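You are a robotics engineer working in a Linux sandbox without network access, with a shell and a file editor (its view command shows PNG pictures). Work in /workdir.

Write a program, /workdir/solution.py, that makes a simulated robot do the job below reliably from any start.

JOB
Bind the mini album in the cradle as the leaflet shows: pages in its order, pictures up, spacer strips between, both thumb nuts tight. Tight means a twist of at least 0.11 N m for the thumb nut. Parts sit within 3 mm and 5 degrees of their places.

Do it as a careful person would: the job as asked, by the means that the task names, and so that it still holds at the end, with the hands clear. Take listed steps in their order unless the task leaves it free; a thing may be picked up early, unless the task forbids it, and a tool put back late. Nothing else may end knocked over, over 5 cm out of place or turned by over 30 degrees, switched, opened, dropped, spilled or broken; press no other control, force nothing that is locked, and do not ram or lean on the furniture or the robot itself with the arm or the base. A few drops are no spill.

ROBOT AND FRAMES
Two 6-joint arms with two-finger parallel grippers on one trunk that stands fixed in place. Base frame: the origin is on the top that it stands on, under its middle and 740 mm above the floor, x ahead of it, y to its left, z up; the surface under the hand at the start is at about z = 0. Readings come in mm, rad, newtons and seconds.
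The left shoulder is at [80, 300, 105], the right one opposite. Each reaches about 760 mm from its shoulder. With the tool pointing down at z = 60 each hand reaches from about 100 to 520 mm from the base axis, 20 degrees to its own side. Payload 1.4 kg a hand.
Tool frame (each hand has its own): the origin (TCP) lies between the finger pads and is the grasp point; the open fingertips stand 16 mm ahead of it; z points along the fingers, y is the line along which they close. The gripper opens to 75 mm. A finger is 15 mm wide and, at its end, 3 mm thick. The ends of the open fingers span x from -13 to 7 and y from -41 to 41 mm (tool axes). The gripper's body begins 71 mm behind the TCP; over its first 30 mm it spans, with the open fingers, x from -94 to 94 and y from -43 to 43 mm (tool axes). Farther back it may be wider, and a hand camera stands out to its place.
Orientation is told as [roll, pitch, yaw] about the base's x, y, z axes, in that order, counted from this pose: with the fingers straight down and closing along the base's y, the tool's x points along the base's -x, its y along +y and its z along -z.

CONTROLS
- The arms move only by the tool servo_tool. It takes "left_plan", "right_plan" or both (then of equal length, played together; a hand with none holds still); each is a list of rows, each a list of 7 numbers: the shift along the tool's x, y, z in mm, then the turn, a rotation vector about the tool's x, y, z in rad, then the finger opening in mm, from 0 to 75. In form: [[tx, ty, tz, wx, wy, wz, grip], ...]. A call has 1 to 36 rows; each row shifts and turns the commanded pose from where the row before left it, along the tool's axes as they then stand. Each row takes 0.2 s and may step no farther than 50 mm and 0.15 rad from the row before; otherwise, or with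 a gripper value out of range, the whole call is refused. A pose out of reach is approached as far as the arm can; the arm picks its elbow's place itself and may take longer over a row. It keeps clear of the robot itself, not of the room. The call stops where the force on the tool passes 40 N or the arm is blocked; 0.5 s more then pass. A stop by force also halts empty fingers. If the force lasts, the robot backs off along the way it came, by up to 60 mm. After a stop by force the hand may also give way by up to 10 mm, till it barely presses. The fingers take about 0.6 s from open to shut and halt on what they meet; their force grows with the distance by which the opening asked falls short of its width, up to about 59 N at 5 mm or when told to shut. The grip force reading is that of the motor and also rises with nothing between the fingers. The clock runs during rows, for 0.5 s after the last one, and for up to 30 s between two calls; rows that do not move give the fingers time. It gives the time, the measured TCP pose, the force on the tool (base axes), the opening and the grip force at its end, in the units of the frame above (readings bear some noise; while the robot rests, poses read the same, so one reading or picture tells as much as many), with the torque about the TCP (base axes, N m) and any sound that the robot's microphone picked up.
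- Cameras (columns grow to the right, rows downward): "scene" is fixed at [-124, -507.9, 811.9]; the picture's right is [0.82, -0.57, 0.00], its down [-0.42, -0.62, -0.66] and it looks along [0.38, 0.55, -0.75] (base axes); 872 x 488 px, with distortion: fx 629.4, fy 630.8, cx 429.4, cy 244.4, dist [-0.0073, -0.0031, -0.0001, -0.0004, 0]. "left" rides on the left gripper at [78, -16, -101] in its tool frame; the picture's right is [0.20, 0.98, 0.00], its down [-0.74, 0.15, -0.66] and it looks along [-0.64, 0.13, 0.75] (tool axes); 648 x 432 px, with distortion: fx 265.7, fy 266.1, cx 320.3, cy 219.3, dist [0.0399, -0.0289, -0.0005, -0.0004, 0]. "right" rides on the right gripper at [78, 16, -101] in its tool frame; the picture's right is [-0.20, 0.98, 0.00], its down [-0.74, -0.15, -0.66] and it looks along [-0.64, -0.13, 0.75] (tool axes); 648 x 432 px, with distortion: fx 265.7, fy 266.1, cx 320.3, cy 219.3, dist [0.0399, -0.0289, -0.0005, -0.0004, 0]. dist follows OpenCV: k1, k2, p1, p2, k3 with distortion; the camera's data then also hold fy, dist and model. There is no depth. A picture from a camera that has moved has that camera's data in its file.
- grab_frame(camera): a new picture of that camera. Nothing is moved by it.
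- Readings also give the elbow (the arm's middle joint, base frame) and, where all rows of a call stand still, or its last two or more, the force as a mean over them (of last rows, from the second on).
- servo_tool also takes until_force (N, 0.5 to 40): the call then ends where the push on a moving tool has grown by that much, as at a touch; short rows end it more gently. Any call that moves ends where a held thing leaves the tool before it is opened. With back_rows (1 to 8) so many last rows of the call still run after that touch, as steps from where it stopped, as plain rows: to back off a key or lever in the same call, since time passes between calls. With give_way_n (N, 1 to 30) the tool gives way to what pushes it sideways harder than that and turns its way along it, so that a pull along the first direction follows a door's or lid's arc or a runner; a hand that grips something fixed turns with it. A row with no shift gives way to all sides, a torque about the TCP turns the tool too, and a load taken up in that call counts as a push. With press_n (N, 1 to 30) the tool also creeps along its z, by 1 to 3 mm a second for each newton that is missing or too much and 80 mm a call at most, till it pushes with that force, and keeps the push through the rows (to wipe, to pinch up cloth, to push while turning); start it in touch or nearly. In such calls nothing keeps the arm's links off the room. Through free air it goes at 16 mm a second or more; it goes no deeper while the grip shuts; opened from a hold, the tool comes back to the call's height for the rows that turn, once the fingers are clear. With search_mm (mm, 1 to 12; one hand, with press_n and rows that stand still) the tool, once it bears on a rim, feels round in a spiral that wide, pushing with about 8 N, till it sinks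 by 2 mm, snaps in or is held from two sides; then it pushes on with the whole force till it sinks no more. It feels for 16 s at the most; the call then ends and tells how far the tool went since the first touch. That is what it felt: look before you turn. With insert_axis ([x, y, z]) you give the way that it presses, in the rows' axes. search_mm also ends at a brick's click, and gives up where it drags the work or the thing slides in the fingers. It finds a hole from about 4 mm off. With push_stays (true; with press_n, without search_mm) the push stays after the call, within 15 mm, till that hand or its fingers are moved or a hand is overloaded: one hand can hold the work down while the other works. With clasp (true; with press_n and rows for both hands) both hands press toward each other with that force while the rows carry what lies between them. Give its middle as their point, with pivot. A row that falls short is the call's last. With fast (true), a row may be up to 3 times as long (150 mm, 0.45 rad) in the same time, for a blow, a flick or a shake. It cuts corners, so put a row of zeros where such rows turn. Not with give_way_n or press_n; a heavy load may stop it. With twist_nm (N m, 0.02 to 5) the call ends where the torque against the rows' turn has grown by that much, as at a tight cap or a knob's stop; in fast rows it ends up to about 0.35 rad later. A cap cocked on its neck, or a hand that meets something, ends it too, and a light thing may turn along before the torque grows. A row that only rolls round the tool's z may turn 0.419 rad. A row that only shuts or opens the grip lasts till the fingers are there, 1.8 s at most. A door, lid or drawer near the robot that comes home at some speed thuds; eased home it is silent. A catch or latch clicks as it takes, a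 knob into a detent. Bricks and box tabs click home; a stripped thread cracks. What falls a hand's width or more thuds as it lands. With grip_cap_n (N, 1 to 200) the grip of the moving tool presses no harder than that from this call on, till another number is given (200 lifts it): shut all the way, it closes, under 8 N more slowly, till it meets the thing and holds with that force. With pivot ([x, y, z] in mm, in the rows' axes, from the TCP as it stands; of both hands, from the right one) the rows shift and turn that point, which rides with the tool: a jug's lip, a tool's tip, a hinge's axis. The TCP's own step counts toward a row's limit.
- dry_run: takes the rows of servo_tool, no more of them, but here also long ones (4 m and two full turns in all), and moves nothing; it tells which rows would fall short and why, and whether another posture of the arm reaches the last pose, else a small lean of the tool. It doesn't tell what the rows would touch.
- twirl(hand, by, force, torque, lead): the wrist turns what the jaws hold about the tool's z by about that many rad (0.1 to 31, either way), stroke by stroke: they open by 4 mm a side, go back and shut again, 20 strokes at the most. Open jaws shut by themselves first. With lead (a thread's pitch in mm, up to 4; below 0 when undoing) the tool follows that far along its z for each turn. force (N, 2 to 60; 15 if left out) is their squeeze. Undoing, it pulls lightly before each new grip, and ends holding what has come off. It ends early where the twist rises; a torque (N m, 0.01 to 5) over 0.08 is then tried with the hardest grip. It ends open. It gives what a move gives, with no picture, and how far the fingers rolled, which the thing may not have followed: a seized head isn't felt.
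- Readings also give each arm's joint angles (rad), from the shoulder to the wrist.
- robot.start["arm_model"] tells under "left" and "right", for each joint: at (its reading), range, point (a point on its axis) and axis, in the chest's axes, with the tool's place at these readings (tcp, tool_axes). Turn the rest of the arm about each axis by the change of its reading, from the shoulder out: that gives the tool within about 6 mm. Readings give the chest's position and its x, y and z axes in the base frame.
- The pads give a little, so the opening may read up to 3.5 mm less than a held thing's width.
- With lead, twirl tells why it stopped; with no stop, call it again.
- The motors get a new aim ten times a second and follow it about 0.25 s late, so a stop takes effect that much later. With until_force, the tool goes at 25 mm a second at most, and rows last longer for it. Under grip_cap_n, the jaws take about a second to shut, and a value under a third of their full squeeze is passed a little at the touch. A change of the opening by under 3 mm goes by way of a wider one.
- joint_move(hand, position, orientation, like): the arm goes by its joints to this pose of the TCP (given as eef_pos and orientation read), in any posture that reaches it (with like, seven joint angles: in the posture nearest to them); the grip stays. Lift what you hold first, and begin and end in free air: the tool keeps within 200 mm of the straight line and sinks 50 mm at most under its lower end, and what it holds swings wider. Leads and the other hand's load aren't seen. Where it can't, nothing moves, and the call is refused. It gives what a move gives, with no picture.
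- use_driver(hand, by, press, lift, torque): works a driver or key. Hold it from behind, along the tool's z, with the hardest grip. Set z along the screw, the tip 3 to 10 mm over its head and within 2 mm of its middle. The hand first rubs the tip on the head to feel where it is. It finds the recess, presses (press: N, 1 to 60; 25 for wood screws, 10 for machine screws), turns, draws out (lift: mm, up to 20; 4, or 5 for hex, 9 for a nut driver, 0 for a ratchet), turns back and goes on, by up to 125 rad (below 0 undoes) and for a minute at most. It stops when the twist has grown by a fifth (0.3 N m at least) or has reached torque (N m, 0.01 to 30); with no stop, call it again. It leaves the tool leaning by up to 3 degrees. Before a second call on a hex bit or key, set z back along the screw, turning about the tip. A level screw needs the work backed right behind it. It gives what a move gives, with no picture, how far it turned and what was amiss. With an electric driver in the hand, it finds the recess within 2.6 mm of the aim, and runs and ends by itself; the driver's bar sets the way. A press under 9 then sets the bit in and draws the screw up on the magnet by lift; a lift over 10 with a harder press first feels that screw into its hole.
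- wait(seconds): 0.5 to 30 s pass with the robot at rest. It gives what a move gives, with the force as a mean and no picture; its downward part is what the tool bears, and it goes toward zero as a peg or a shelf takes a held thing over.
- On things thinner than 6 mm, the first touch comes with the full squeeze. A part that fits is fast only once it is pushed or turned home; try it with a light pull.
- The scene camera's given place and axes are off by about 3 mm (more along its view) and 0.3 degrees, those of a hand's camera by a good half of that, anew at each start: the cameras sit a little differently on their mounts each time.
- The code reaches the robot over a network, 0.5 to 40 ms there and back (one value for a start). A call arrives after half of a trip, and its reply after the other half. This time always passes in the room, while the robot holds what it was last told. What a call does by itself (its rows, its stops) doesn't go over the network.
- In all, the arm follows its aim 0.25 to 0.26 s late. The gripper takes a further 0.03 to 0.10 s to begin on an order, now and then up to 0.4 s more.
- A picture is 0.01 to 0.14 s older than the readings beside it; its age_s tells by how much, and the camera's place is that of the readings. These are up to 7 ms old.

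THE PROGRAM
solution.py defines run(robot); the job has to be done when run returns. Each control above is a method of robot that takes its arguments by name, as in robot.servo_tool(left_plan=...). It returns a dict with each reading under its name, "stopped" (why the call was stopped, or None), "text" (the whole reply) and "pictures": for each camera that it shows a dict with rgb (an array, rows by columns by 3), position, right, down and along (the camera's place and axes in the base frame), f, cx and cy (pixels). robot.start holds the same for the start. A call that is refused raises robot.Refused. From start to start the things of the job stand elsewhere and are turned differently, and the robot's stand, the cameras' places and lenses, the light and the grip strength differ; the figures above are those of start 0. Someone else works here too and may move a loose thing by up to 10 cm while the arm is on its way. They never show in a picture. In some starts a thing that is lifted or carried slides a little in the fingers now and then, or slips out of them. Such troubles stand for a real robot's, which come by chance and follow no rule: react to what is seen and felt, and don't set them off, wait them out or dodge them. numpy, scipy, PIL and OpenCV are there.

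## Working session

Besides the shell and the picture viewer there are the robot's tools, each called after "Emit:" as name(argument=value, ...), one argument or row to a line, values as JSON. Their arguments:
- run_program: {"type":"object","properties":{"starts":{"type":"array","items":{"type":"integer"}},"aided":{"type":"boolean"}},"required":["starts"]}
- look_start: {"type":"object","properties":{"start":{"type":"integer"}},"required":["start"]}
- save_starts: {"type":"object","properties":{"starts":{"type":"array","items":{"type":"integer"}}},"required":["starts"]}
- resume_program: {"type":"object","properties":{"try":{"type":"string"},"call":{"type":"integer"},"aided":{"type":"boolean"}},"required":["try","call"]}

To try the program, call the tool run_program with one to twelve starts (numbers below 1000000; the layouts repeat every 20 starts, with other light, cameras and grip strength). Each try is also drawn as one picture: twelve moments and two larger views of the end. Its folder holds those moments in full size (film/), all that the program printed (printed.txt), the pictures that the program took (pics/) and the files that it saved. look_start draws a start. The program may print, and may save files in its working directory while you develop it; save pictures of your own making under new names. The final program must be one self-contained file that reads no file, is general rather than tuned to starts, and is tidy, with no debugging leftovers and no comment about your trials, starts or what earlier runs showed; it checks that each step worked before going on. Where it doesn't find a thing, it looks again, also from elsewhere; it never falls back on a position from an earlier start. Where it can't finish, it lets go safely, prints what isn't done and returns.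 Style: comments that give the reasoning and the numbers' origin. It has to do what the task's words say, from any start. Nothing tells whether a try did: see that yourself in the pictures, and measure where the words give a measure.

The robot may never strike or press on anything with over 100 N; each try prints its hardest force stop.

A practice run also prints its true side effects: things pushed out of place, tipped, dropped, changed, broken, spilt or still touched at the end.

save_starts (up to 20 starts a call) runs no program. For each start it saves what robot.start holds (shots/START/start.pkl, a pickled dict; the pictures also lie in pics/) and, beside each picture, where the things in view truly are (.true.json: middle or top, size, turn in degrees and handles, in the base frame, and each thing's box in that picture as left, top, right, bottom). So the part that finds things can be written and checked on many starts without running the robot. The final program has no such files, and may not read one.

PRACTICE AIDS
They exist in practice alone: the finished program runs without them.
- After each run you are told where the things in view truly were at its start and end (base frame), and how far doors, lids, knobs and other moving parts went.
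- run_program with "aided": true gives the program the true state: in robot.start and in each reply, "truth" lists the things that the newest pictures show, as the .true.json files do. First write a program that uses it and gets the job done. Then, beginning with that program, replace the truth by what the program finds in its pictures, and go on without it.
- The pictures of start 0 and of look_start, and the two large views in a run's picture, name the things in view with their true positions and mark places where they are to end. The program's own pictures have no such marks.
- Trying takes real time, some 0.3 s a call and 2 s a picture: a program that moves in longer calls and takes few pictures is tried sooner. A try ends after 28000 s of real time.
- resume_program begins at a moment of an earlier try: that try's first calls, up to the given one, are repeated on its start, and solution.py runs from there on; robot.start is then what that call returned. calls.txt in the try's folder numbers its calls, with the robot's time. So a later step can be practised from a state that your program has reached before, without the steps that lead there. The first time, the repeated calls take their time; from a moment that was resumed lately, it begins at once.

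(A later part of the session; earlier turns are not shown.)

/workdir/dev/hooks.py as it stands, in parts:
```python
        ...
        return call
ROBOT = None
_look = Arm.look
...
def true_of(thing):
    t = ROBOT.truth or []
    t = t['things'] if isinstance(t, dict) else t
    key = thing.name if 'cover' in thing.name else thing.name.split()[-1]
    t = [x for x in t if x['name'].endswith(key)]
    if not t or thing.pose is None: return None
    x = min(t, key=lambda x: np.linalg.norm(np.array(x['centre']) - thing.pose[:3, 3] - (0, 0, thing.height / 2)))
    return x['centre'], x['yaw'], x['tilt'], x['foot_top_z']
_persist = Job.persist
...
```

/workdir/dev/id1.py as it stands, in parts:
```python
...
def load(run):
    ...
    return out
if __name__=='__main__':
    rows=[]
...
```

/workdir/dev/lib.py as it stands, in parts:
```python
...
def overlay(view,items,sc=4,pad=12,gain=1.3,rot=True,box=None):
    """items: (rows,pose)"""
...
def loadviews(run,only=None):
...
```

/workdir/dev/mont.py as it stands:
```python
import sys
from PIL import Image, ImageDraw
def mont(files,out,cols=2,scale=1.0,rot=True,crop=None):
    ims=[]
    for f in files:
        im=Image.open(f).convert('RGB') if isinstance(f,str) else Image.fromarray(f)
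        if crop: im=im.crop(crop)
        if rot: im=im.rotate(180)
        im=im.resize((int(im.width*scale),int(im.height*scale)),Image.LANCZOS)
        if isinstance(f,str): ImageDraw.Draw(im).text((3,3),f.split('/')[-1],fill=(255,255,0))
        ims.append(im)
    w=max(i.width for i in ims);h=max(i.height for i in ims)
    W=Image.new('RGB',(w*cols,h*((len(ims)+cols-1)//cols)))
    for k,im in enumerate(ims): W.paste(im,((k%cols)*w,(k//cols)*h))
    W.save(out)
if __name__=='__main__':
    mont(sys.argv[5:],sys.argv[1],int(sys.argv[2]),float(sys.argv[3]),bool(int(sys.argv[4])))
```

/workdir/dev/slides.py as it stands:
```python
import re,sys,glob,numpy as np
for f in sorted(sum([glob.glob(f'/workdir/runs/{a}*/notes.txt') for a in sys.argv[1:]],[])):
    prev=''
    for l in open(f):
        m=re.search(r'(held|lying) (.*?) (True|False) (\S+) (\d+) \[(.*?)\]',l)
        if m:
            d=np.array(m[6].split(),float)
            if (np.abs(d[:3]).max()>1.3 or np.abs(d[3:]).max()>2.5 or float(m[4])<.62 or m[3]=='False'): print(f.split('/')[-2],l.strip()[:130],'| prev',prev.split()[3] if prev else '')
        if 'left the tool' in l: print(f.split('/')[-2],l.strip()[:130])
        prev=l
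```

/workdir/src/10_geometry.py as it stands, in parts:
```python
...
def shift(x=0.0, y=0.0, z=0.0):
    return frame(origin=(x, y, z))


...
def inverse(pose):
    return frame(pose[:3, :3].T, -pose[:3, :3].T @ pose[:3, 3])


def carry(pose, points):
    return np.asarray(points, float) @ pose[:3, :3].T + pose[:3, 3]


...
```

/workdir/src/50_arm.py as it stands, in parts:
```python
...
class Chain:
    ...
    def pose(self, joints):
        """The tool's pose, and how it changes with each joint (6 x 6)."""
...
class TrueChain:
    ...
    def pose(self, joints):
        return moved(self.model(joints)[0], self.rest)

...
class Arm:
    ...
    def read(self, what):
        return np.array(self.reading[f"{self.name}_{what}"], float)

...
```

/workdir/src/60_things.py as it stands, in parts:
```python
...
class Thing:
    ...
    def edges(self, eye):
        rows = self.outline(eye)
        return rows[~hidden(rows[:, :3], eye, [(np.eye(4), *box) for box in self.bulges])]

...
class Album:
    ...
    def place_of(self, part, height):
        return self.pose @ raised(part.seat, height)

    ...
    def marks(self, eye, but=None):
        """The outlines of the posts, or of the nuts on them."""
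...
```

Emit:
run_program(
  starts=[20,22,24,29,30,31,32,33],
  aided=true,
)

```text
start 20: the program ran to its end; ended at 538 s after 430 calls; force stops 0; side effects: none; picture: runs/032_start20/film.png
truly, at the start (base frame, mm): binding cradle middle [230.0, 20.0, 23.0], turned -90.0 degrees; post cover middle [225.0, -295.0, 42.0], turned -90.0 degrees; spacer strip middle [182.0, -145.0, 22.0], turned -89.0 degrees; album page middle [335.0, 181.0, 23.0], turned -87.0 degrees; spacer strip middle [236.0, -145.0, 22.0], turned -92.0 degrees; album page middle [225.0, 331.0, 23.0], turned -89.0 degrees; spacer strip middle [290.0, -145.0, 22.0], turned -90.0 degrees; album page middle [335.0, 331.0, 23.0], turned -91.0 degrees; spacer strip middle [344.0, -145.0, 22.0], turned -88.0 degrees; album page middle [225.0, 181.0, 23.0], turned -93.0 degrees; spacer strip middle [398.0, -145.0, 22.0], turned -91.0 degrees; patterned cover middle [335.0, -295.0, 22.0], turned -92.0 degrees; thumb nut middle [360.0, 55.0, 14.0], turned 90.0 degrees; thumb nut middle [351.0, -30.0, 14.0], turned -4.0 degrees; drying rest middle [280.0, 335.0, 14.0], turned -90.0 degrees; drying rest middle [280.0, -295.0, 14.0], turned -90.0 degrees
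truly, at the end (base frame, mm): binding cradle middle [230.0, 20.0, 23.0], turned -90.0 degrees; post cover middle [231.0, 20.0, 54.0], turned -90.0 degrees; spacer strip middle [250.0, 20.0, 43.0], turned -90.0 degrees; album page middle [231.0, 16.0, 42.0], turned -90.0 degrees; spacer strip middle [250.0, 20.0, 56.0], turned -90.0 degrees; album page middle [231.0, 15.0, 48.0], turned -90.0 degrees; spacer strip middle [250.0, 20.0, 37.0], turned -90.0 degrees; album page middle [231.0, 15.0, 54.0], turned -90.0 degrees; spacer strip middle [250.0, 20.0, 50.0], turned -90.0 degrees; album page middle [230.0, 16.0, 60.0], turned -90.0 degrees; patterned cover middle [231.0, 20.0, 65.0], turned -90.0 degrees; thumb nut middle [360.0, 55.0, 14.0], turned 90.0 degrees; thumb nut middle [250.0, -15.0, 79.0], turned -87.0 degrees; drying rest middle [280.0, 335.0, 14.0], turned -90.0 degrees; drying rest middle [280.0, -295.0, 14.0], turned -90.0 degrees; drying rest middle [280.0, 185.0, 14.0], turned -90.0 degrees
Trouble: the thumb nut is not on its post.
Trouble: the thumb nut is not on its post.
Trouble: the thumb nut is not on its post.
Trouble: the thumb nut is not on its post.
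Trouble: the thumb nut is not on its post.
Stopped: 5 attempts at the thumb nut have failed.
Not done: thumb nut, thumb nut.

start 22: the program ran to its end; ended at 721 s after 581 calls; force stops 0; side effects: none; picture: runs/032_start22/film.png
truly, at the start (base frame, mm): binding cradle middle [230.0, -80.0, 23.0], turned -90.0 degrees; post cover middle [225.0, -395.0, 42.0], turned -90.0 degrees; spacer strip middle [182.0, -245.0, 22.0], turned -89.0 degrees; album page middle [335.0, 81.0, 23.0], turned -87.0 degrees; spacer strip middle [236.0, -245.0, 22.0], turned -92.0 degrees; album page middle [225.0, 231.0, 23.0], turned -89.0 degrees; spacer strip middle [290.0, -245.0, 22.0], turned -90.0 degrees; album page middle [335.0, 231.0, 23.0], turned -91.0 degrees; spacer strip middle [344.0, -245.0, 22.0], turned -88.0 degrees; album page middle [225.0, 81.0, 23.0], turned -93.0 degrees; spacer strip middle [398.0, -245.0, 22.0], turned -91.0 degrees; patterned cover middle [335.0, -395.0, 22.0], turned -92.0 degrees; thumb nut middle [351.0, -28.0, 14.0], turned 14.0 degrees; thumb nut middle [367.0, -130.0, 14.0], turned -36.0 degrees; drying rest middle [290.0, -245.0, 14.0], turned -90.0 degrees; drying rest middle [280.0, 235.0, 14.0], turned -90.0 degrees
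truly, at the end (base frame, mm): binding cradle middle [230.0, -80.0, 23.0], turned -90.0 degrees; post cover middle [230.0, -80.0, 54.0], turned -90.0 degrees; spacer strip middle [249.0, -80.0, 50.0], turned -90.0 degrees; album page middle [230.0, -85.0, 42.0], turned -91.0 degrees; spacer strip middle [250.0, -81.0, 56.0], turned -90.0 degrees; album page middle [230.0, -85.0, 48.0], turned -90.0 degrees; spacer strip middle [250.0, -80.0, 43.0], turned -90.0 degrees; album page middle [230.0, -85.0, 55.0], turned -90.0 degrees; spacer strip middle [249.0, -80.0, 37.0], turned 90.0 degrees; album page middle [230.0, -85.0, 61.0], turned -90.0 degrees; spacer strip middle [250.0, -81.0, 63.0], turned 90.0 degrees; patterned cover middle [231.0, -81.0, 66.0], turned -90.0 degrees; thumb nut middle [351.0, -28.0, 14.0], turned 14.0 degrees; thumb nut middle [249.0, -115.0, 74.0], turned 4.0 degrees; drying rest middle [280.0, -395.0, 14.0], turned -90.0 degrees; drying rest middle [290.0, -245.0, 14.0], turned -90.0 degrees
Trouble: the thumb nut did not come down tight.
Trouble: the thumb nut did not come down tight.
Trouble: the thumb nut did not come down tight.
Trouble: the thumb nut did not come down tight.
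Trouble: the thumb nut did not come down tight.
Stopped: 5 attempts at the thumb nut have failed.
Not done: thumb nut, thumb nut.

start 24: the program ran to its end; ended at 744 s after 568 calls; force stops 0; side effects: none; picture: runs/032_start24/film.png
truly, at the start (base frame, mm): binding cradle middle [280.0, 70.0, 23.0], turned -90.0 degrees; post cover middle [275.0, -245.0, 42.0], turned -90.0 degrees; spacer strip middle [232.0, -95.0, 22.0], turned -89.0 degrees; album page middle [385.0, 231.0, 23.0], turned -87.0 degrees; spacer strip middle [286.0, -95.0, 22.0], turned -92.0 degrees; album page middle [275.0, 381.0, 23.0], turned -89.0 degrees; spacer strip middle [340.0, -95.0, 22.0], turned -90.0 degrees; album page middle [385.0, 381.0, 23.0], turned -91.0 degrees; spacer strip middle [394.0, -95.0, 22.0], turned -88.0 degrees; album page middle [275.0, 231.0, 23.0], turned -93.0 degrees; spacer strip middle [448.0, -95.0, 22.0], turned -91.0 degrees; patterned cover middle [385.0, -245.0, 22.0], turned -92.0 degrees; thumb nut middle [410.0, 105.0, 14.0], turned 90.0 degrees; thumb nut middle [391.0, 34.0, 14.0], turned -76.0 degrees; drying rest middle [330.0, -245.0, 14.0], turned -90.0 degrees; drying rest middle [330.0, 235.0, 14.0], turned -90.0 degrees
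truly, at the end (base frame, mm): binding cradle middle [280.0, 70.0, 23.0], turned -90.0 degrees; post cover middle [280.0, 69.0, 54.0], turned -90.0 degrees; spacer strip middle [299.0, 70.0, 50.0], turned -90.0 degrees; album page middle [279.0, 65.0, 42.0], turned -90.0 degrees; album page middle [280.0, 65.0, 48.0], turned -90.0 degrees; album page middle [280.0, 65.0, 55.0], turned -90.0 degrees; album page middle [279.0, 65.0, 61.0], turned -90.0 degrees; patterned cover middle [280.0, 69.0, 66.0], turned -91.0 degrees; thumb nut middle [299.0, 34.0, 74.0], turned 102.0 degrees; thumb nut middle [299.0, 104.0, 74.0], turned -51.0 degrees; drying rest middle [330.0, 385.0, 14.0], turned -90.0 degrees; drying rest middle [330.0, -245.0, 14.0], turned -90.0 degrees; drying rest middle [330.0, 235.0, 14.0], turned -90.0 degrees; drying rest middle [340.0, -95.0, 14.0], turned -90.0 degrees; napkin middle [258.0, -682.0, 23.0], its own corners [[278.0, -654.0, 2.0], [309.0, -723.0, 20.0], [333.0, -735.0, 47.0], [165.0, -749.0, 0.0]], 27% lying open; project board middle [340.0, 70.0, 4.0], turned -90.0 degrees
The album is bound and both nuts are tight.

start 29: the program ran to its end; ended at 765 s after 592 calls; force stops 0; side effects: none; picture: runs/032_start29/film.png
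truly, at the start (base frame, mm): binding cradle middle [230.0, -30.0, 23.0], turned -90.0 degrees; post cover middle [225.0, -345.0, 42.0], turned -90.0 degrees; spacer strip middle [182.0, -195.0, 22.0], turned -89.0 degrees; album page middle [335.0, 131.0, 23.0], turned -87.0 degrees; spacer strip middle [236.0, -195.0, 22.0], turned -92.0 degrees; album page middle [225.0, 281.0, 23.0], turned -89.0 degrees; spacer strip middle [290.0, -195.0, 22.0], turned -90.0 degrees; album page middle [335.0, 281.0, 23.0], turned -91.0 degrees; spacer strip middle [344.0, -195.0, 22.0], turned -88.0 degrees; album page middle [225.0, 131.0, 23.0], turned -93.0 degrees; spacer strip middle [398.0, -195.0, 22.0], turned -91.0 degrees; patterned cover middle [335.0, -345.0, 22.0], turned -92.0 degrees; thumb nut middle [360.0, 5.0, 14.0], turned 90.0 degrees; thumb nut middle [360.0, -65.0, 14.0], turned 90.0 degrees; drying rest middle [280.0, 285.0, 14.0], turned -90.0 degrees; drying rest middle [280.0, -345.0, 14.0], turned -90.0 degrees
truly, at the end (base frame, mm): binding cradle middle [230.0, -30.0, 23.0], turned -90.0 degrees; post cover middle [230.0, -30.0, 54.0], turned -90.0 degrees; album page middle [230.0, -35.0, 42.0], turned -90.0 degrees; spacer strip middle [250.0, -30.0, 63.0], turned -90.0 degrees; album page middle [230.0, -35.0, 48.0], turned -90.0 degrees; spacer strip middle [249.0, -29.0, 50.0], turned -90.0 degrees; album page middle [230.0, -34.0, 55.0], turned -90.0 degrees; spacer strip middle [249.0, -29.0, 43.0], turned -90.0 degrees; album page middle [230.0, -34.0, 61.0], turned -90.0 degrees; spacer strip middle [249.0, -30.0, 56.0], turned -90.0 degrees; patterned cover middle [230.0, -30.0, 66.0], turned -91.0 degrees; thumb nut middle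 [249.0, 5.0, 74.0], turned 90.0 degrees; thumb nut middle [249.0, -65.0, 74.0], turned 132.0 degrees; drying rest middle [280.0, -345.0, 14.0], turned -90.0 degrees; drying rest middle [280.0, 285.0, 14.0], turned -90.0 degrees; drying rest middle [290.0, -195.0, 14.0], turned -90.0 degrees
The album is bound and both nuts are tight.

start 30: the program ran to its end; ended at 791 s after 560 calls; force stops 0; side effects: none; picture: runs/032_start30/film.png
truly, at the start (base frame, mm): binding cradle middle [230.0, 20.0, 23.0], turned -90.0 degrees; post cover middle [225.0, -295.0, 42.0], turned -90.0 degrees; spacer strip middle [182.0, -145.0, 22.0], turned -89.0 degrees; album page middle [335.0, 181.0, 23.0], turned -87.0 degrees; spacer strip middle [236.0, -145.0, 22.0], turned -92.0 degrees; album page middle [225.0, 331.0, 23.0], turned -89.0 degrees; spacer strip middle [290.0, -145.0, 22.0], turned -90.0 degrees; album page middle [335.0, 331.0, 23.0], turned -91.0 degrees; spacer strip middle [344.0, -145.0, 22.0], turned -88.0 degrees; album page middle [225.0, 181.0, 23.0], turned -93.0 degrees; spacer strip middle [398.0, -145.0, 22.0], turned -91.0 degrees; patterned cover middle [335.0, -295.0, 22.0], turned -92.0 degrees; thumb nut middle [360.0, 55.0, 14.0], turned 90.0 degrees; thumb nut middle [374.0, -17.0, 14.0], turned 154.0 degrees; drying rest middle [280.0, -295.0, 14.0], turned -90.0 degrees; drying rest middle [280.0, 335.0, 14.0], turned -90.0 degrees
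truly, at the end (base frame, mm): binding cradle middle [230.0, 20.0, 23.0], turned -90.0 degrees; post cover middle [230.0, 20.0, 54.0], turned -90.0 degrees; spacer strip middle [249.0, 21.0, 37.0], turned -90.0 degrees; album page middle [230.0, 16.0, 42.0], turned -90.0 degrees; spacer strip middle [250.0, 20.0, 50.0], turned -90.0 degrees; album page middle [230.0, 16.0, 48.0], turned -90.0 degrees; spacer strip middle [249.0, 20.0, 43.0], turned -90.0 degrees; album page middle [230.0, 16.0, 55.0], turned -90.0 degrees; album page middle [230.0, 16.0, 61.0], turned -90.0 degrees; patterned cover middle [230.0, 21.0, 66.0], turned -91.0 degrees; thumb nut middle [249.0, 55.0, 74.0], turned 98.0 degrees; thumb nut middle [249.0, -15.0, 74.0], turned -157.0 degrees; drying rest middle [280.0, 335.0, 14.0], turned -90.0 degrees; drying rest middle [280.0, -295.0, 14.0], turned -90.0 degrees; drying rest middle [280.0, 185.0, 14.0], turned -90.0 degrees; drying rest middle [290.0, -145.0, 14.0], turned -90.0 degrees
The album is bound and both nuts are tight.

start 31: the program ran to its end; ended at 796 s after 554 calls; force stops 0; side effects: none; picture: runs/032_start31/film.png
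truly, at the start (base frame, mm): binding cradle middle [230.0, 20.0, 23.0], turned -90.0 degrees; post cover middle [225.0, -295.0, 42.0], turned -90.0 degrees; spacer strip middle [182.0, -145.0, 22.0], turned -89.0 degrees; album page middle [335.0, 181.0, 23.0], turned -87.0 degrees; spacer strip middle [236.0, -145.0, 22.0], turned -92.0 degrees; album page middle [225.0, 331.0, 23.0], turned -89.0 degrees; spacer strip middle [290.0, -145.0, 22.0], turned -90.0 degrees; album page middle [335.0, 331.0, 23.0], turned -91.0 degrees; spacer strip middle [344.0, -145.0, 22.0], turned -88.0 degrees; album page middle [225.0, 181.0, 23.0], turned -93.0 degrees; spacer strip middle [398.0, -145.0, 22.0], turned -91.0 degrees; patterned cover middle [335.0, -295.0, 22.0], turned -92.0 degrees; thumb nut middle [360.0, 55.0, 14.0], turned 90.0 degrees; thumb nut middle [360.0, -15.0, 14.0], turned 90.0 degrees; drying rest middle [280.0, 335.0, 14.0], turned -90.0 degrees; drying rest middle [280.0, -295.0, 14.0], turned -90.0 degrees
truly, at the end (base frame, mm): binding cradle middle [230.0, 20.0, 23.0], turned -90.0 degrees; post cover middle [230.0, 20.0, 54.0], turned -90.0 degrees; spacer strip middle [249.0, 20.0, 50.0], turned -90.0 degrees; album page middle [230.0, 15.0, 42.0], turned -91.0 degrees; album page middle [230.0, 15.0, 48.0], turned -90.0 degrees; spacer strip middle [249.0, 20.0, 43.0], turned -90.0 degrees; album page middle [230.0, 15.0, 55.0], turned -90.0 degrees; spacer strip middle [249.0, 20.0, 37.0], turned 90.0 degrees; album page middle [230.0, 15.0, 61.0], turned -90.0 degrees; spacer strip middle [249.0, 20.0, 56.0], turned 90.0 degrees; patterned cover middle [230.0, 19.0, 66.0], turned -90.0 degrees; thumb nut middle [249.0, -15.0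, 74.0], turned 83.0 degrees; thumb nut middle [249.0, 55.0, 74.0], turned 100.0 degrees; drying rest middle [280.0, 335.0, 14.0], turned -90.0 degrees; drying rest middle [280.0, -295.0, 14.0], turned -90.0 degrees; drying rest middle [280.0, 185.0, 14.0], turned -90.0 degrees
The album is bound and both nuts are tight.

start 32: the program ran to its end; ended at 786 s after 601 calls; force stops 0; side effects: none; picture: runs/032_start32/film.png
truly, at the start (base frame, mm): binding cradle middle [240.0, 9.0, 23.0], turned 165.0 degrees; post cover middle [225.0, -295.0, 42.0], turned -90.0 degrees; spacer strip middle [182.0, -145.0, 22.0], turned -89.0 degrees; album page middle [335.0, 181.0, 23.0], turned -87.0 degrees; spacer strip middle [236.0, -145.0, 22.0], turned -92.0 degrees; album page middle [225.0, 331.0, 23.0], turned -89.0 degrees; spacer strip middle [290.0, -145.0, 22.0], turned -90.0 degrees; album page middle [335.0, 331.0, 23.0], turned -91.0 degrees; spacer strip middle [344.0, -145.0, 22.0], turned -88.0 degrees; album page middle [225.0, 181.0, 23.0], turned -93.0 degrees; spacer strip middle [398.0, -145.0, 22.0], turned -91.0 degrees; patterned cover middle [335.0, -295.0, 22.0], turned -92.0 degrees; thumb nut middle [360.0, 55.0, 14.0], turned 90.0 degrees; thumb nut middle [360.0, -15.0, 14.0], turned 90.0 degrees; drying rest middle [280.0, 335.0, 14.0], turned -90.0 degrees; drying rest middle [280.0, -295.0, 14.0], turned -90.0 degrees
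truly, at the end (base frame, mm): binding cradle middle [240.0, 9.0, 23.0], turned 165.0 degrees; post cover middle [241.0, 8.0, 54.0], turned -15.0 degrees; album page middle [246.0, 7.0, 42.0], turned -15.0 degrees; album page middle [246.0, 7.0, 48.0], turned -15.0 degrees; album page middle [246.0, 7.0, 55.0], turned -15.0 degrees; album page middle [245.0, 7.0, 61.0], turned -15.0 degrees; patterned cover middle [241.0, 8.0, 66.0], turned -15.0 degrees; thumb nut middle [279.0, 17.0, 74.0], turned 87.0 degrees; thumb nut middle [212.0, 36.0, 74.0], turned 100.0 degrees; drying rest middle [280.0, 335.0, 14.0], turned -90.0 degrees; drying rest middle [280.0, -295.0, 14.0], turned -90.0 degrees; drying rest middle [280.0, 185.0, 14.0], turned -90.0 degrees; drying rest middle [290.0, -145.0, 14.0], turned -90.0 degrees; napkin middle [208.0, -732.0, 23.0], its own corners [[228.0, -704.0, 2.0], [259.0, -773.0, 20.0], [283.0, -785.0, 47.0], [115.0, -799.0, 0.0]], 27% lying open; project board middle [290.0, 20.0, 4.0], turned -90.0 degrees; pen pot middle [595.0, -535.0, 49.0], turned 90.0 degrees
The album is bound and both nuts are tight.

start 33: the program ran to its end; ended at 724 s after 532 calls; force stops 0; side effects: none; picture: runs/032_start33/film.png
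truly, at the start (base frame, mm): binding cradle middle [266.0, 68.0, 23.0], turned -67.0 degrees; post cover middle [275.0, -245.0, 42.0], turned -90.0 degrees; spacer strip middle [232.0, -95.0, 22.0], turned -89.0 degrees; album page middle [385.0, 231.0, 23.0], turned -87.0 degrees; spacer strip middle [286.0, -95.0, 22.0], turned -92.0 degrees; album page middle [275.0, 381.0, 23.0], turned -89.0 degrees; spacer strip middle [340.0, -95.0, 22.0], turned -90.0 degrees; album page middle [385.0, 381.0, 23.0], turned -91.0 degrees; spacer strip middle [394.0, -95.0, 22.0], turned -88.0 degrees; album page middle [275.0, 231.0, 23.0], turned -93.0 degrees; spacer strip middle [448.0, -95.0, 22.0], turned -91.0 degrees; patterned cover middle [385.0, -245.0, 22.0], turned -92.0 degrees; thumb nut middle [410.0, 105.0, 14.0], turned 90.0 degrees; thumb nut middle [421.0, 45.0, 14.0], turned -172.0 degrees; drying rest middle [330.0, 235.0, 14.0], turned -90.0 degrees; drying rest middle [330.0, -245.0, 14.0], turned -90.0 degrees
truly, at the end (base frame, mm): binding cradle middle [266.0, 68.0, 23.0], turned -67.0 degrees; post cover middle [266.0, 68.0, 54.0], turned -67.0 degrees; spacer strip middle [284.0, 75.0, 50.0], turned -68.0 degrees; album page middle [268.0, 63.0, 42.0], turned -68.0 degrees; album page middle [268.0, 64.0, 48.0], turned -67.0 degrees; album page middle [268.0, 63.0, 55.0], turned -68.0 degrees; album page middle [268.0, 63.0, 61.0], turned -68.0 degrees; patterned cover middle [266.0, 67.0, 66.0], turned -68.0 degrees; thumb nut middle [297.0, 43.0, 74.0], turned 100.0 degrees; thumb nut middle [270.0, 107.0, 74.0], turned -155.0 degrees; drying rest middle [330.0, 385.0, 14.0], turned -90.0 degrees; drying rest middle [330.0, -245.0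, 14.0], turned -90.0 degrees; drying rest middle [330.0, 235.0, 14.0], turned -90.0 degrees; drying rest middle [340.0, -95.0, 14.0], turned -90.0 degrees; napkin middle [258.0, -682.0, 23.0], its own corners [[278.0, -654.0, 2.0], [309.0, -723.0, 20.0], [333.0, -735.0, 47.0], [165.0, -749.0, 0.0]], 27% lying open; project board middle [340.0, 70.0, 4.0], turned -90.0 degrees
The album is bound and both nuts are tight.
```

```bash
cd /workdir/runs; n=$(grep -n "STATE.*thumb nut" 032_start20/notes.txt | head -1 | cut -d: -f1); tail -n +$n 032_start20/notes.txt | cut -c1-200 | grep -v found | head -70
```

```text
#130 c313 363s STATE 313 thumb nut
#130 c314 363s PLAN thumb nut right 0.01 [-1. 0. 0.]
#131 c316 366s lying thumb nut True 0.98 66 [-0.05 -0.03 0.01 0. -0. 0. ]
#132 c318 369s lying thumb nut True 0.94 66 [-0.08 -0.02 0.01 0. -0. -0. ]
#132 c318 369s grasp error [ 0.23 0.87 -4.25]
#133 c320 370s lying thumb nut True 0.90 59 [ 0.06 -0.04 0.01 -0. -0. -0. ]
#133 c320 370s grasp error [-0.11 -0.51 -0.61]
#133 c321 371s shut 18.40 27.4
#134 c323 373s held thumb nut True 0.93 28 [ 0. -0. -0.57 0. -0. -0. ] 18.40 [-1.3 -1.4 -2.5]
#135 c325 377s held thumb nut True 0.96 28 [ 0. 0.01 -0.09 0. -0. 0. ] 18.40 [1.5 5.6 2.2]
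#135 c325 377s album True 0.88 153 0.85 40 [-0.15 0. -0. -0. -0. 0.04] [-0.33 -0.13]
#136 c327 378s held thumb nut True 0.89 28 [ 0. -0. 0.07 0. -0. 0. ] 18.40 [0.8 3.7 1.4]
#136 c327 378s guide 1.55 [54.66] False
#137 c329 380s held thumb nut True 0.89 28 [ 0. -0. -0.04 0. -0. 0. ] 18.40 [1.3 1. 2.5]
#137 c329 380s guide 0.46 [47.99] False
#138 c331 381s held thumb nut True 1.00 28 [ 0. -0.01 0.06 0. -0. 0. ] 18.40 [1.8 4.6 6. ]
#138 c331 381s guide 0.35 [42.11] False
#139 c337 398s album True 0.86 114 0.90 20 [ 0.17 0.43 -0. 0. -0. 0.87] [-0.31 -0.26]
#139 c337 398s nut True 0.94 66 [35.47 18.71 42.22] [36.94 20.47 79.35]
#139 c337 398s true ([250.0, -15.0, 79.0], -87.0, 0, [73.0, 85.0])
#140 c339 399s album True 0.88 104 0.90 20 [ 0.43 -0.33 0. -0. -0. 0.69] [-0.41 -0.11]
#140 c339 399s nut True 0.89 66 [35.63 18.54 43.32] [35.52 17.45 63.62]
#140 c339 399s true ([250.0, -15.0, 79.0], -87.0, 0, [73.0, 85.0])
#141 c341 400s album True 0.82 105 0.85 20 [ 0.48 -0.24 0. 0. -0. 0.66] [-0.5 -0.14]
#141 c341 400s nut True 0.70 66 [35.72 18.55 44.36] [35.04 16.75 62.23]
#141 c341 400s true ([250.0, -15.0, 79.0], -87.0, 0, [73.0, 85.0])
#142 c343 401s album True 0.88 105 0.70 20 [ 0.34 0.08 0. -0. 0. -0.18] [-0.22 -0.06]
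#142 c343 401s nut True 0.44 66 [35.37 18.75 44.62] [34.91 16.59 61.84]
#142 c343 401s TROUBLE the thumb nut is not on its post
#148 c359 421s cradle 0.69 309 [-0.88 1.12 -0.12 0.02 -0.02 -2.21]
#148 c359 421s left on album thumb nut 0.90 122 [-1.83 0.4 -3.05 -0.36 -1.85 -0. ]
#149 c362 431s album True 0.70 134 0.30 20 [ 0.81 0.4 -0. -0. 0. -1.46] [ 0.01 -0. ]
#149 c362 431s nut True 0.62 66 [35.59 18.57 44.98] [36.54 16.82 82.73]
#149 c362 431s true ([250.0, -15.0, 79.0], -87.0, 0, [73.0, 85.0])
#150 c364 433s album True 0.72 109 0.40 20 [ 0.88 0.24 -0. 0. -0. -0.41] [-0.07 -0.05]
#150 c364 433s nut True 0.36 66 [35.21 18.89 45.49] [34.75 16.49 63.52]
#150 c364 433s TROUBLE the thumb nut is not on its post
#156 c380 454s cradle 0.67 317 [-2.36 0.43 -0.07 0.02 -0.04 -0.16]
#156 c380 454s left on album thumb nut 0.94 131 [-2.07 0.29 -3.62 0.08 -1.94 0. ]
#157 c383 464s album True 0.64 128 0.30 20 [-0.51 -0.17 -0. -0. 0. 0.09] [ 0. -0.02]
#157 c383 464s nut True 0.41 66 [35.21 18.86 45.78] [37.13 15.98 81.54]
#157 c383 464s TROUBLE the thumb nut is not on its post
#163 c399 484s cradle 0.74 311 [-2.14 0.61 -0.14 0.03 -0.06 -0.12]
#163 c399 484s left on album thumb nut 0.93 128 [-0.03 0.1 -0.16 -0.39 0.06 -0.01]
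#164 c402 494s album True 0.66 125 0.25 20 [-0.16 -0.01 -0. -0. 0. -0.08] [0.1 0.03]
#164 c402 494s nut True 0.67 66 [35.66 18.54 44.94] [38.01 15.65 81.7 ]
#164 c402 494s true ([250.0, -15.0, 79.0], -87.0, 0, [73.0, 85.0])
#165 c404 496s album True 0.75 110 0.35 20 [ 0.57 0.04 -0. 0. -0. -0.03] [-0.09 -0.13]
#165 c404 496s nut True 0.29 66 [35.13 18.93 45.6 ] [34.32 16.85 64.55]
#165 c404 496s TROUBLE the thumb nut is not on its post
#171 c420 516s cradle 0.74 309 [-2.48 0.54 -0.12 0.02 -0.05 -0.17]
#171 c420 516s left on album thumb nut 0.93 131 [-1.96 0.43 -3.64 -0.64 -1.8 -0. ]
#172 c423 526s album True 0.65 131 0.35 20 [-0.48 0.05 0. -0. -0. 0.07] [-0.06 0.04]
#172 c423 526s nut True 0.38 66 [35.23 18.8 45.33] [36.95 15.55 81.76]
#172 c423 526s TROUBLE the thumb nut is not on its post
#172 c430 538s STATE 430 end
```

```bash
cd /workdir/runs; n=$(grep -n "STATE.*thumb nut" 032_start22/notes.txt | head -1 | cut -d: -f1); tail -n +$n 032_start22/notes.txt | cut -c1-170 | grep -v found | grep -E "nut|TROUB|turned|STOP" | tail -48
```

```text
#172 c432 538s turned [-0.04 0. 0.03] [ 0.2 -0.7 -0.4] 0.03
#173 c436 541s nut True 0.91 66 [35.45 18.42 38.56] [35.41 18.85 80.13]
#173 c436 541s TROUBLE the thumb nut did not come down tight
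#179 c452 560s left on album thumb nut 0.95 148 [-1.11 0.81 -2.84 -0.62 -1.25 0. ]
#180 c455 569s nut True 0.91 66 [35.47 18.34 38.53] [35.63 18.43 75.3 ]
#181 c457 571s nut True 0.74 65 [35.51 18.46 38.98] [36.09 16.99 57.72]
#182 c459 572s nut True 0.65 66 [35.51 18.45 38.92] [34.65 17.98 57.55]
#182 c461 574s STOP servo_tool stopped in row 3 (right hand): the torque grew by the amount asked; the commanded pose is now the measured one
#182 c461 574s turned [-0.07 0.11 -0.16] [1.7 3.5 1.5] 0.08
#183 c464 576s nut True 0.71 66 [35.46 18.47 38.6 ] [36.14 17.52 57.18]
#184 c466 577s nut True 0.77 66 [35.62 18.37 38.57] [35.61 17.92 57.42]
#184 c468 582s STOP servo_tool stopped in row 8 (right hand): the torque grew by the amount asked; the commanded pose is now the measured one
#184 c468 582s turned [-0.17 -0.04 0.01] [1.7 2.7 1.6] 0.16
#185 c472 585s nut True 0.88 66 [35.46 18.3 38.13] [35.37 18.25 80.07]
#185 c472 585s TROUBLE the thumb nut did not come down tight
#191 c488 603s left on album thumb nut 0.92 144 [-0.91 0.74 -2.43 -0.37 -1.22 0. ]
#192 c491 613s nut True 0.89 66 [35.52 18.31 38.67] [37.28 18.39 75.63]
#193 c493 614s nut True 0.70 66 [35.43 18.55 39.07] [35.49 16.92 57.62]
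#194 c495 615s nut True 0.77 66 [35.56 18.44 38.88] [34.59 17.71 57.5 ]
#194 c497 618s STOP servo_tool stopped in row 3 (right hand): the torque grew by the amount asked; the commanded pose is now the measured one
#194 c497 618s turned [-0.04 -0.01 -0.11] [2.1 3.1 2.3] 0.15
#195 c500 620s nut True 0.79 66 [35.54 18.41 38.72] [35.81 18.13 57.5 ]
#195 c502 624s STOP servo_tool stopped in row 7 (right hand): the torque grew by the amount asked; the commanded pose is now the measured one
#195 c502 624s turned [-0.11 0.03 -0.02] [2. 2.4 0.8] 0.14
#196 c506 628s nut True 0.91 66 [35.52 18.26 38.06] [35.15 18.73 78.59]
#196 c506 628s TROUBLE the thumb nut did not come down tight
#202 c522 646s left on album thumb nut 0.94 145 [-0.77 0.84 -2.43 -0.91 -1.58 -0. ]
#203 c525 656s nut True 0.85 66 [35.49 18.4 38.71] [35.27 18.85 77.31]
#204 c527 658s nut True 0.76 66 [35.54 18.33 38.62] [36.06 17.98 56.9 ]
#204 c529 660s STOP servo_tool stopped in row 3 (right hand): the torque grew by the amount asked; the commanded pose is now the measured one
#204 c529 660s turned [-0.1 -0.05 -0.14] [1.6 4.1 1.6] 0.13
#205 c532 662s nut True 0.70 66 [35.51 18.47 38.77] [36.24 16.95 57.1 ]
#206 c534 663s nut True 0.79 66 [35.58 18.35 38.71] [35.62 18.25 57.92]
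#206 c536 666s STOP servo_tool stopped in row 3 (right hand): the torque grew by the amount asked; the commanded pose is now the measured one
#206 c536 666s turned [ 0.05 -0.02 -0.01] [-0.4 -0.2 0.7] 0.03
#207 c540 668s nut True 0.77 66 [35.49 18.43 39.05] [35.77 18.63 78.24]
#207 c540 668s TROUBLE the thumb nut did not come down tight
#213 c556 687s left on album thumb nut 0.94 137 [-1.34 0.9 -3.43 -0.6 -2.23 -0. ]
#214 c559 697s nut True 0.88 66 [35.47 18.36 38.48] [36.45 17.78 76.33]
#215 c561 698s nut True 0.73 66 [35.51 18.43 38.95] [35.04 17.67 57.32]
#215 c563 701s STOP servo_tool stopped in row 3 (right hand): the torque grew by the amount asked; the commanded pose is now the measured one
#215 c563 701s turned [ 0.02 -0.04 -0.1 ] [1.2 4.3 1.7] 0.11
#216 c566 703s nut True 0.82 66 [35.55 18.38 38.8 ] [34.85 17.86 57.28]
#217 c568 704s nut True 0.76 66 [35.53 18.37 38.7 ] [35.89 17.7 58.1 ]
#217 c570 708s STOP servo_tool stopped in row 8 (right hand): the torque grew by the amount asked; the commanded pose is now the measured one
#217 c570 708s turned [-0.12 -0.02 -0.02] [1. 2.7 1.4] 0.16
#218 c574 711s nut True 0.88 66 [35.43 18.33 38.18] [36.19 18.83 80.31]
#218 c574 711s TROUBLE the thumb nut did not come down tight
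```

```bash
cd /workdir/dev; cat > t5.py <<'E'
from lib import *
import pickle
exec(open('/workdir/dev/hooks.py').read().split("ROBOT = None")[0])
class _U(pickle.Unpickler):
    def persistent_load(self, pid): return None if pid in('@robot','@none') else globals()[pid]
def state(run,c): return _U(open(f'/workdir/runs/{run}/state_{c}.pkl','rb')).load()
if __name__=='__main__':
    run='032_start20'; job=state(run,313); V=loadviews(run,{135,139,140,142})
    A=job.album; top=A.parts[-1]; print(A.pose, job.mat)
    ims=[]
    for k in (135,139,140,142):
        v=V[k]; print(k,v.eye,v.tool[:3,3]); 
        if k==139: print([ (t['name'],t['centre'],t['yaw'],t['tilt'],t['foot_top_z']) for t in v.truth if 'cover' in t['name'] or 'cradle' in t['name'] or 'nut' in t['name']])
        nut=job.nuts[0]; pn=A.pose@shift(35,19,41); pt=A.place_of(top,32.6)
        items=[(top.edges(carry(inverse(pt),v.eye)),pt),(A.marks(carry(inverse(A.pose),v.eye),35),A.pose),(nut.edges(carry(inverse(pn),v.eye)),pn)]
        im=overlay(v,items,sc=3); ims.append(im); print(im.shape)
    h=max(i.shape[0] for i in ims); w=max(i.shape[1] for i in ims)
    ims=[np.pad(i,((0,h-i.shape[0]),(0,w-i.shape[1]),(0,0))) for i in ims]
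    cv2.imwrite('/workdir/pics/t5.png',np.vstack([np.hstack(ims[:2]),np.hstack(ims[2:])])[...,::-1])
E
python t5.py
```

```text
[[ -0.01   1.    -0.   230.79]
 [ -1.    -0.01  -0.    20.57]
 [ -0.     0.     1.    31.62]
 [  0.     0.     0.     1.  ]] [[  1.     0.     0.   289.48]
 [ -0.     1.    -0.    20.36]
 [ -0.     0.     1.     8.  ]
 [  0.     0.     0.     1.  ]]
135 [219.84 -89.42 211.35] [202.64 -13.6  110.83]
(543, 426, 3)
139 [317.97 -57.13 211.1 ] [251.56 -15.78 110.96]
[('binding cradle', [230.0, 20.0, 23.0], -90.0, 0, [8.0, 38.0]), ('post cover', [231.0, 20.0, 54.0], -90.0, 0, [32.0, 76.0]), ('patterned cover', [231.0, 20.0, 65.0], -90.0, 2, [63.0, 68.0]), ('thumb nut', [360.0, 55.0, 14.0], 90.0, 0, [8.0, 20.0]), ('thumb nut', [250.0, -15.0, 79.0], -87.0, 0, [73.0, 85.0])]
(450, 609, 3)
140 [316.08 -55.47 195.34] [249.38 -14.5   95.23]
(468, 654, 3)
142 [316.55 -54.51 193.56] [249.63 -13.91  93.46]
(465, 660, 3)
```

View /workdir/pics/t5.png

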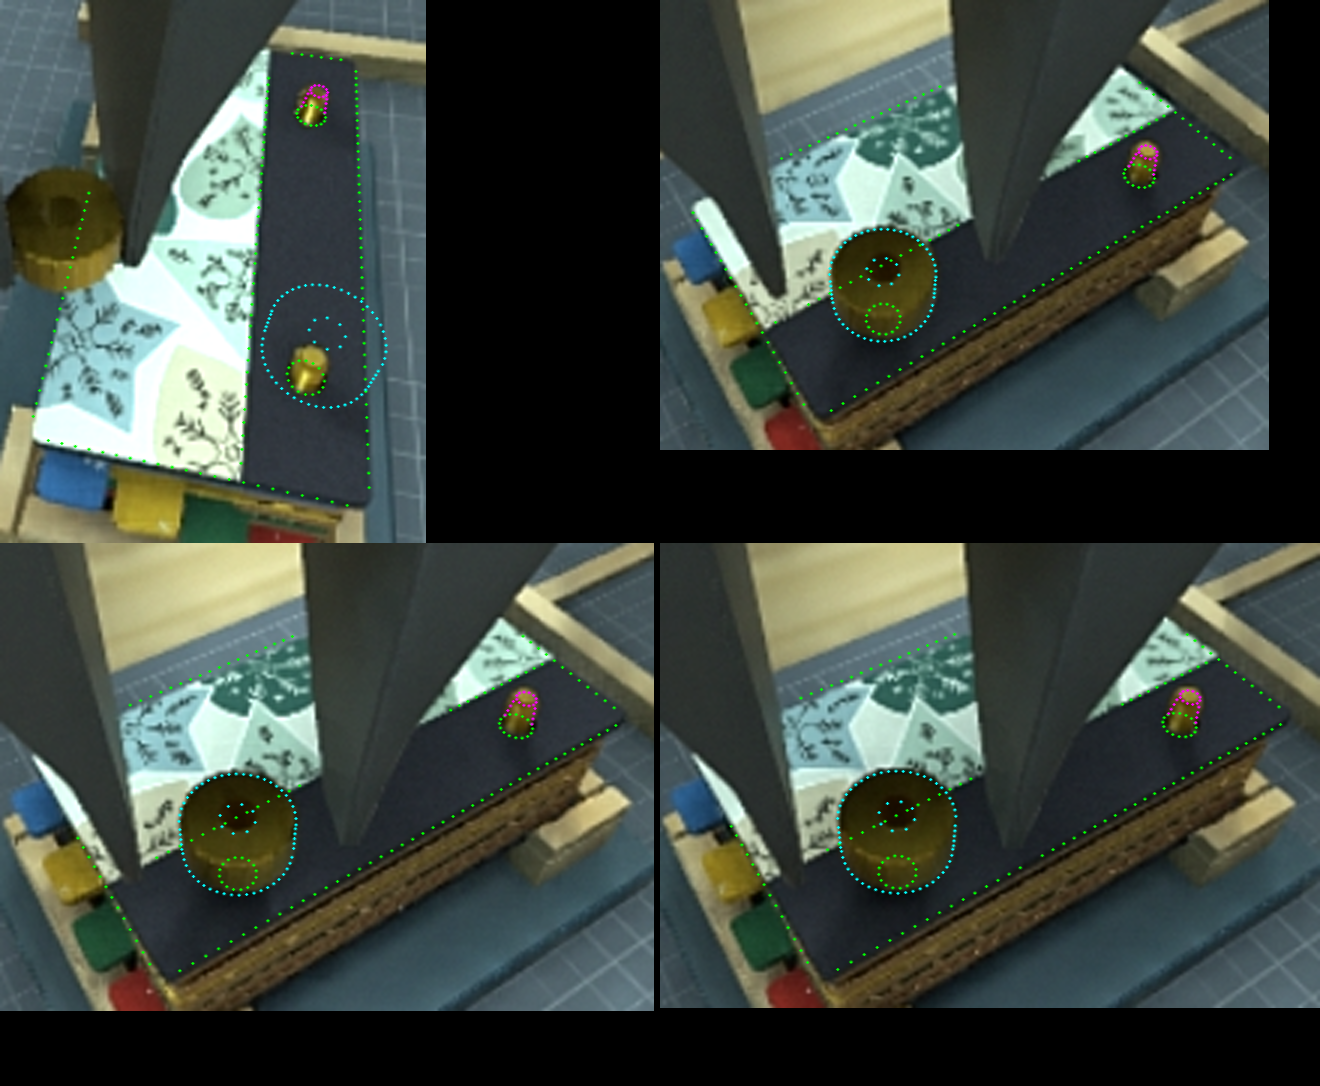

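```bash
cd /workdir/dev; cat > moved.py <<'E'
import glob,pickle,sys,numpy as np
for d in sorted(sum([glob.glob(f'/workdir/runs/{a}*') for a in sys.argv[1:]],[])):
    L=sum((pickle.load(open(f,'rb')) for f in sorted(glob.glob(f'{d}/views*.pkl'))),[])
    seen=[]
    first=True
    for k,v in enumerate(L):
        for t in v['truth'] or []:
            c=np.array(t['centre'])
            if t['foot_top_z'][0]>21.5 or t['name'] in('napkin',): continue
            if not any(n==t['name'] and np.linalg.norm(c-p)<3.5 for n,p in seen):
                if k>7 and t['name'] not in('drying rest',): print(d.split('/')[-1],k,v['where'],t['name'],c,t['yaw'],t['tilt'])
                seen.append((t['name'],c))
    n={}
    for a,p in seen: n[a]=n.get(a,0)+1
    print(d.split('/')[-1],{a:b for a,b in n.items() if a in('thumb nut','spacer strip','album page','post cover','patterned cover','binding cradle')})
E
python moved.py 032 027 2>&1 | cut -c1-200 | grep -v -E "pen pot|project board|leaflet"; python slides.py 032 | cut -c1-170
```

```text
027_start20 {'binding cradle': 1, 'post cover': 1, 'spacer strip': 5, 'album page': 4, 'patterned cover': 1, 'thumb nut': 2}
027_start21 {'binding cradle': 1, 'post cover': 1, 'spacer strip': 5, 'album page': 4, 'patterned cover': 1, 'thumb nut': 2}
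027_start22 {'binding cradle': 1, 'post cover': 1, 'spacer strip': 5, 'album page': 4, 'patterned cover': 1, 'thumb nut': 2}
027_start23 {'binding cradle': 1, 'post cover': 1, 'spacer strip': 5, 'album page': 4, 'patterned cover': 1, 'thumb nut': 2}
027_start24 {'binding cradle': 1, 'post cover': 1, 'spacer strip': 5, 'album page': 4, 'patterned cover': 1, 'thumb nut': 2}
027_start25 {'binding cradle': 1, 'post cover': 1, 'spacer strip': 5, 'album page': 4, 'patterned cover': 1, 'thumb nut': 2}
032_start20 {'binding cradle': 1, 'post cover': 1, 'spacer strip': 5, 'album page': 4, 'patterned cover': 1, 'thumb nut': 2}
032_start22 {'binding cradle': 1, 'post cover': 1, 'spacer strip': 5, 'album page': 4, 'patterned cover': 1, 'thumb nut': 2}
032_start24 {'binding cradle': 1, 'post cover': 1, 'spacer strip': 5, 'album page': 4, 'patterned cover': 1, 'thumb nut': 2}
032_start29 {'binding cradle': 1, 'post cover': 1, 'spacer strip': 5, 'album page': 4, 'patterned cover': 1, 'thumb nut': 2}
032_start30 {'binding cradle': 1, 'post cover': 1, 'spacer strip': 5, 'album page': 4, 'patterned cover': 1, 'thumb nut': 2}
032_start31 {'binding cradle': 1, 'post cover': 1, 'spacer strip': 5, 'album page': 4, 'patterned cover': 1, 'thumb nut': 2}
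032_start32 {'binding cradle': 1, 'post cover': 1, 'spacer strip': 5, 'album page': 4, 'patterned cover': 1, 'thumb nut': 2}
032_start33 {'binding cradle': 1, 'post cover': 1, 'spacer strip': 5, 'album page': 4, 'patterned cover': 1, 'thumb nut': 2}
032_start22 #83 c192 223s held spacer strip True 0.86 74 [-0.11 0.33 -1.5 0.07 -2.1 -0.47] 19.30 [-2. -3.4 4.2] | prev guide
032_start22 #84 c194 224s held spacer strip True 0.93 74 [ 0.43 -0.51 2.44 0.1 3.93 0.82] 19.30 [-1.8 -4.8 2.3] | prev guide
032_start24 #23 c49 76s held post cover True 0.88 274 [-0.16 -0.01 0.17 -0.02 -2.92 -0.01] 58.80 [4.5 9.6 7.8] | prev guide
032_start24 #194 c480 579s held thumb nut True 0.82 28 [-0. 0. -1.85 0. 0. 0. ] 19.00 [-0.4 0.1 -2.5] | prev shut
032_start29 #79 c185 214s held spacer strip True 0.90 71 [ 1.26 0.26 -1.57 -0.04 0.91 0.12] 19.00 [ 0.2 -0.2 1.9] | prev held
032_start29 #93 c213 237s held spacer strip True 0.94 70 [ 1.72 -0.51 2.12 -0.68 5.08 1.05] 19.00 [1.2 3. 1.1] | prev guide
032_start29 #198 c492 600s held thumb nut True 1.00 28 [-0. -0.05 -2.63 -0. 0. 0. ] 18.60 [-3.8 3. -3.1] | prev shut
032_start30 #34 c73 122s held post cover True 0.87 265 [-0.19 -0.01 0.16 0.1 -2.89 0.04] 59.30 [0. 2. 7.2] | prev guide
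032_start30 #51 c111 157s held spacer strip True 0.88 73 [-1.31 -0.18 0.95 0.19 0.42 0.09] 19.10 [-0.2 -0.7 0.5] | prev guide
032_start30 #71 c161 215s held spacer strip True 0.96 73 [-1.42 -0.19 1.13 0.24 -0.02 0.11] 19.30 [0.9 3. 2.9] | prev album
032_start32 #20 c43 68s held post cover True 0.77 258 [ 0.56 0.33 -1.36 -0.45 -0.38 -0.2 ] 59.40 [-1. 0.2 1.4] | prev guide
032_start32 #161 c378 423s held thumb nut True 0.79 28 [-0. 0.04 -5.11 0. 0. 0. ] 18.80 [-3. 3.5 -1.7] | prev shut
032_start33 #27 c61 86s held spacer strip True 0.97 74 [ 0.3 0. 2.24 -0.12 -1.41 0.04] 19.10 [-0.8 -1.3 2.4] | prev held
032_start33 #143 c340 375s held thumb nut True 0.90 30 [-0. 0.04 -4.29 0. 0. 0. ] 18.70 [-8.1 6.4 -2.6] | prev shut
```

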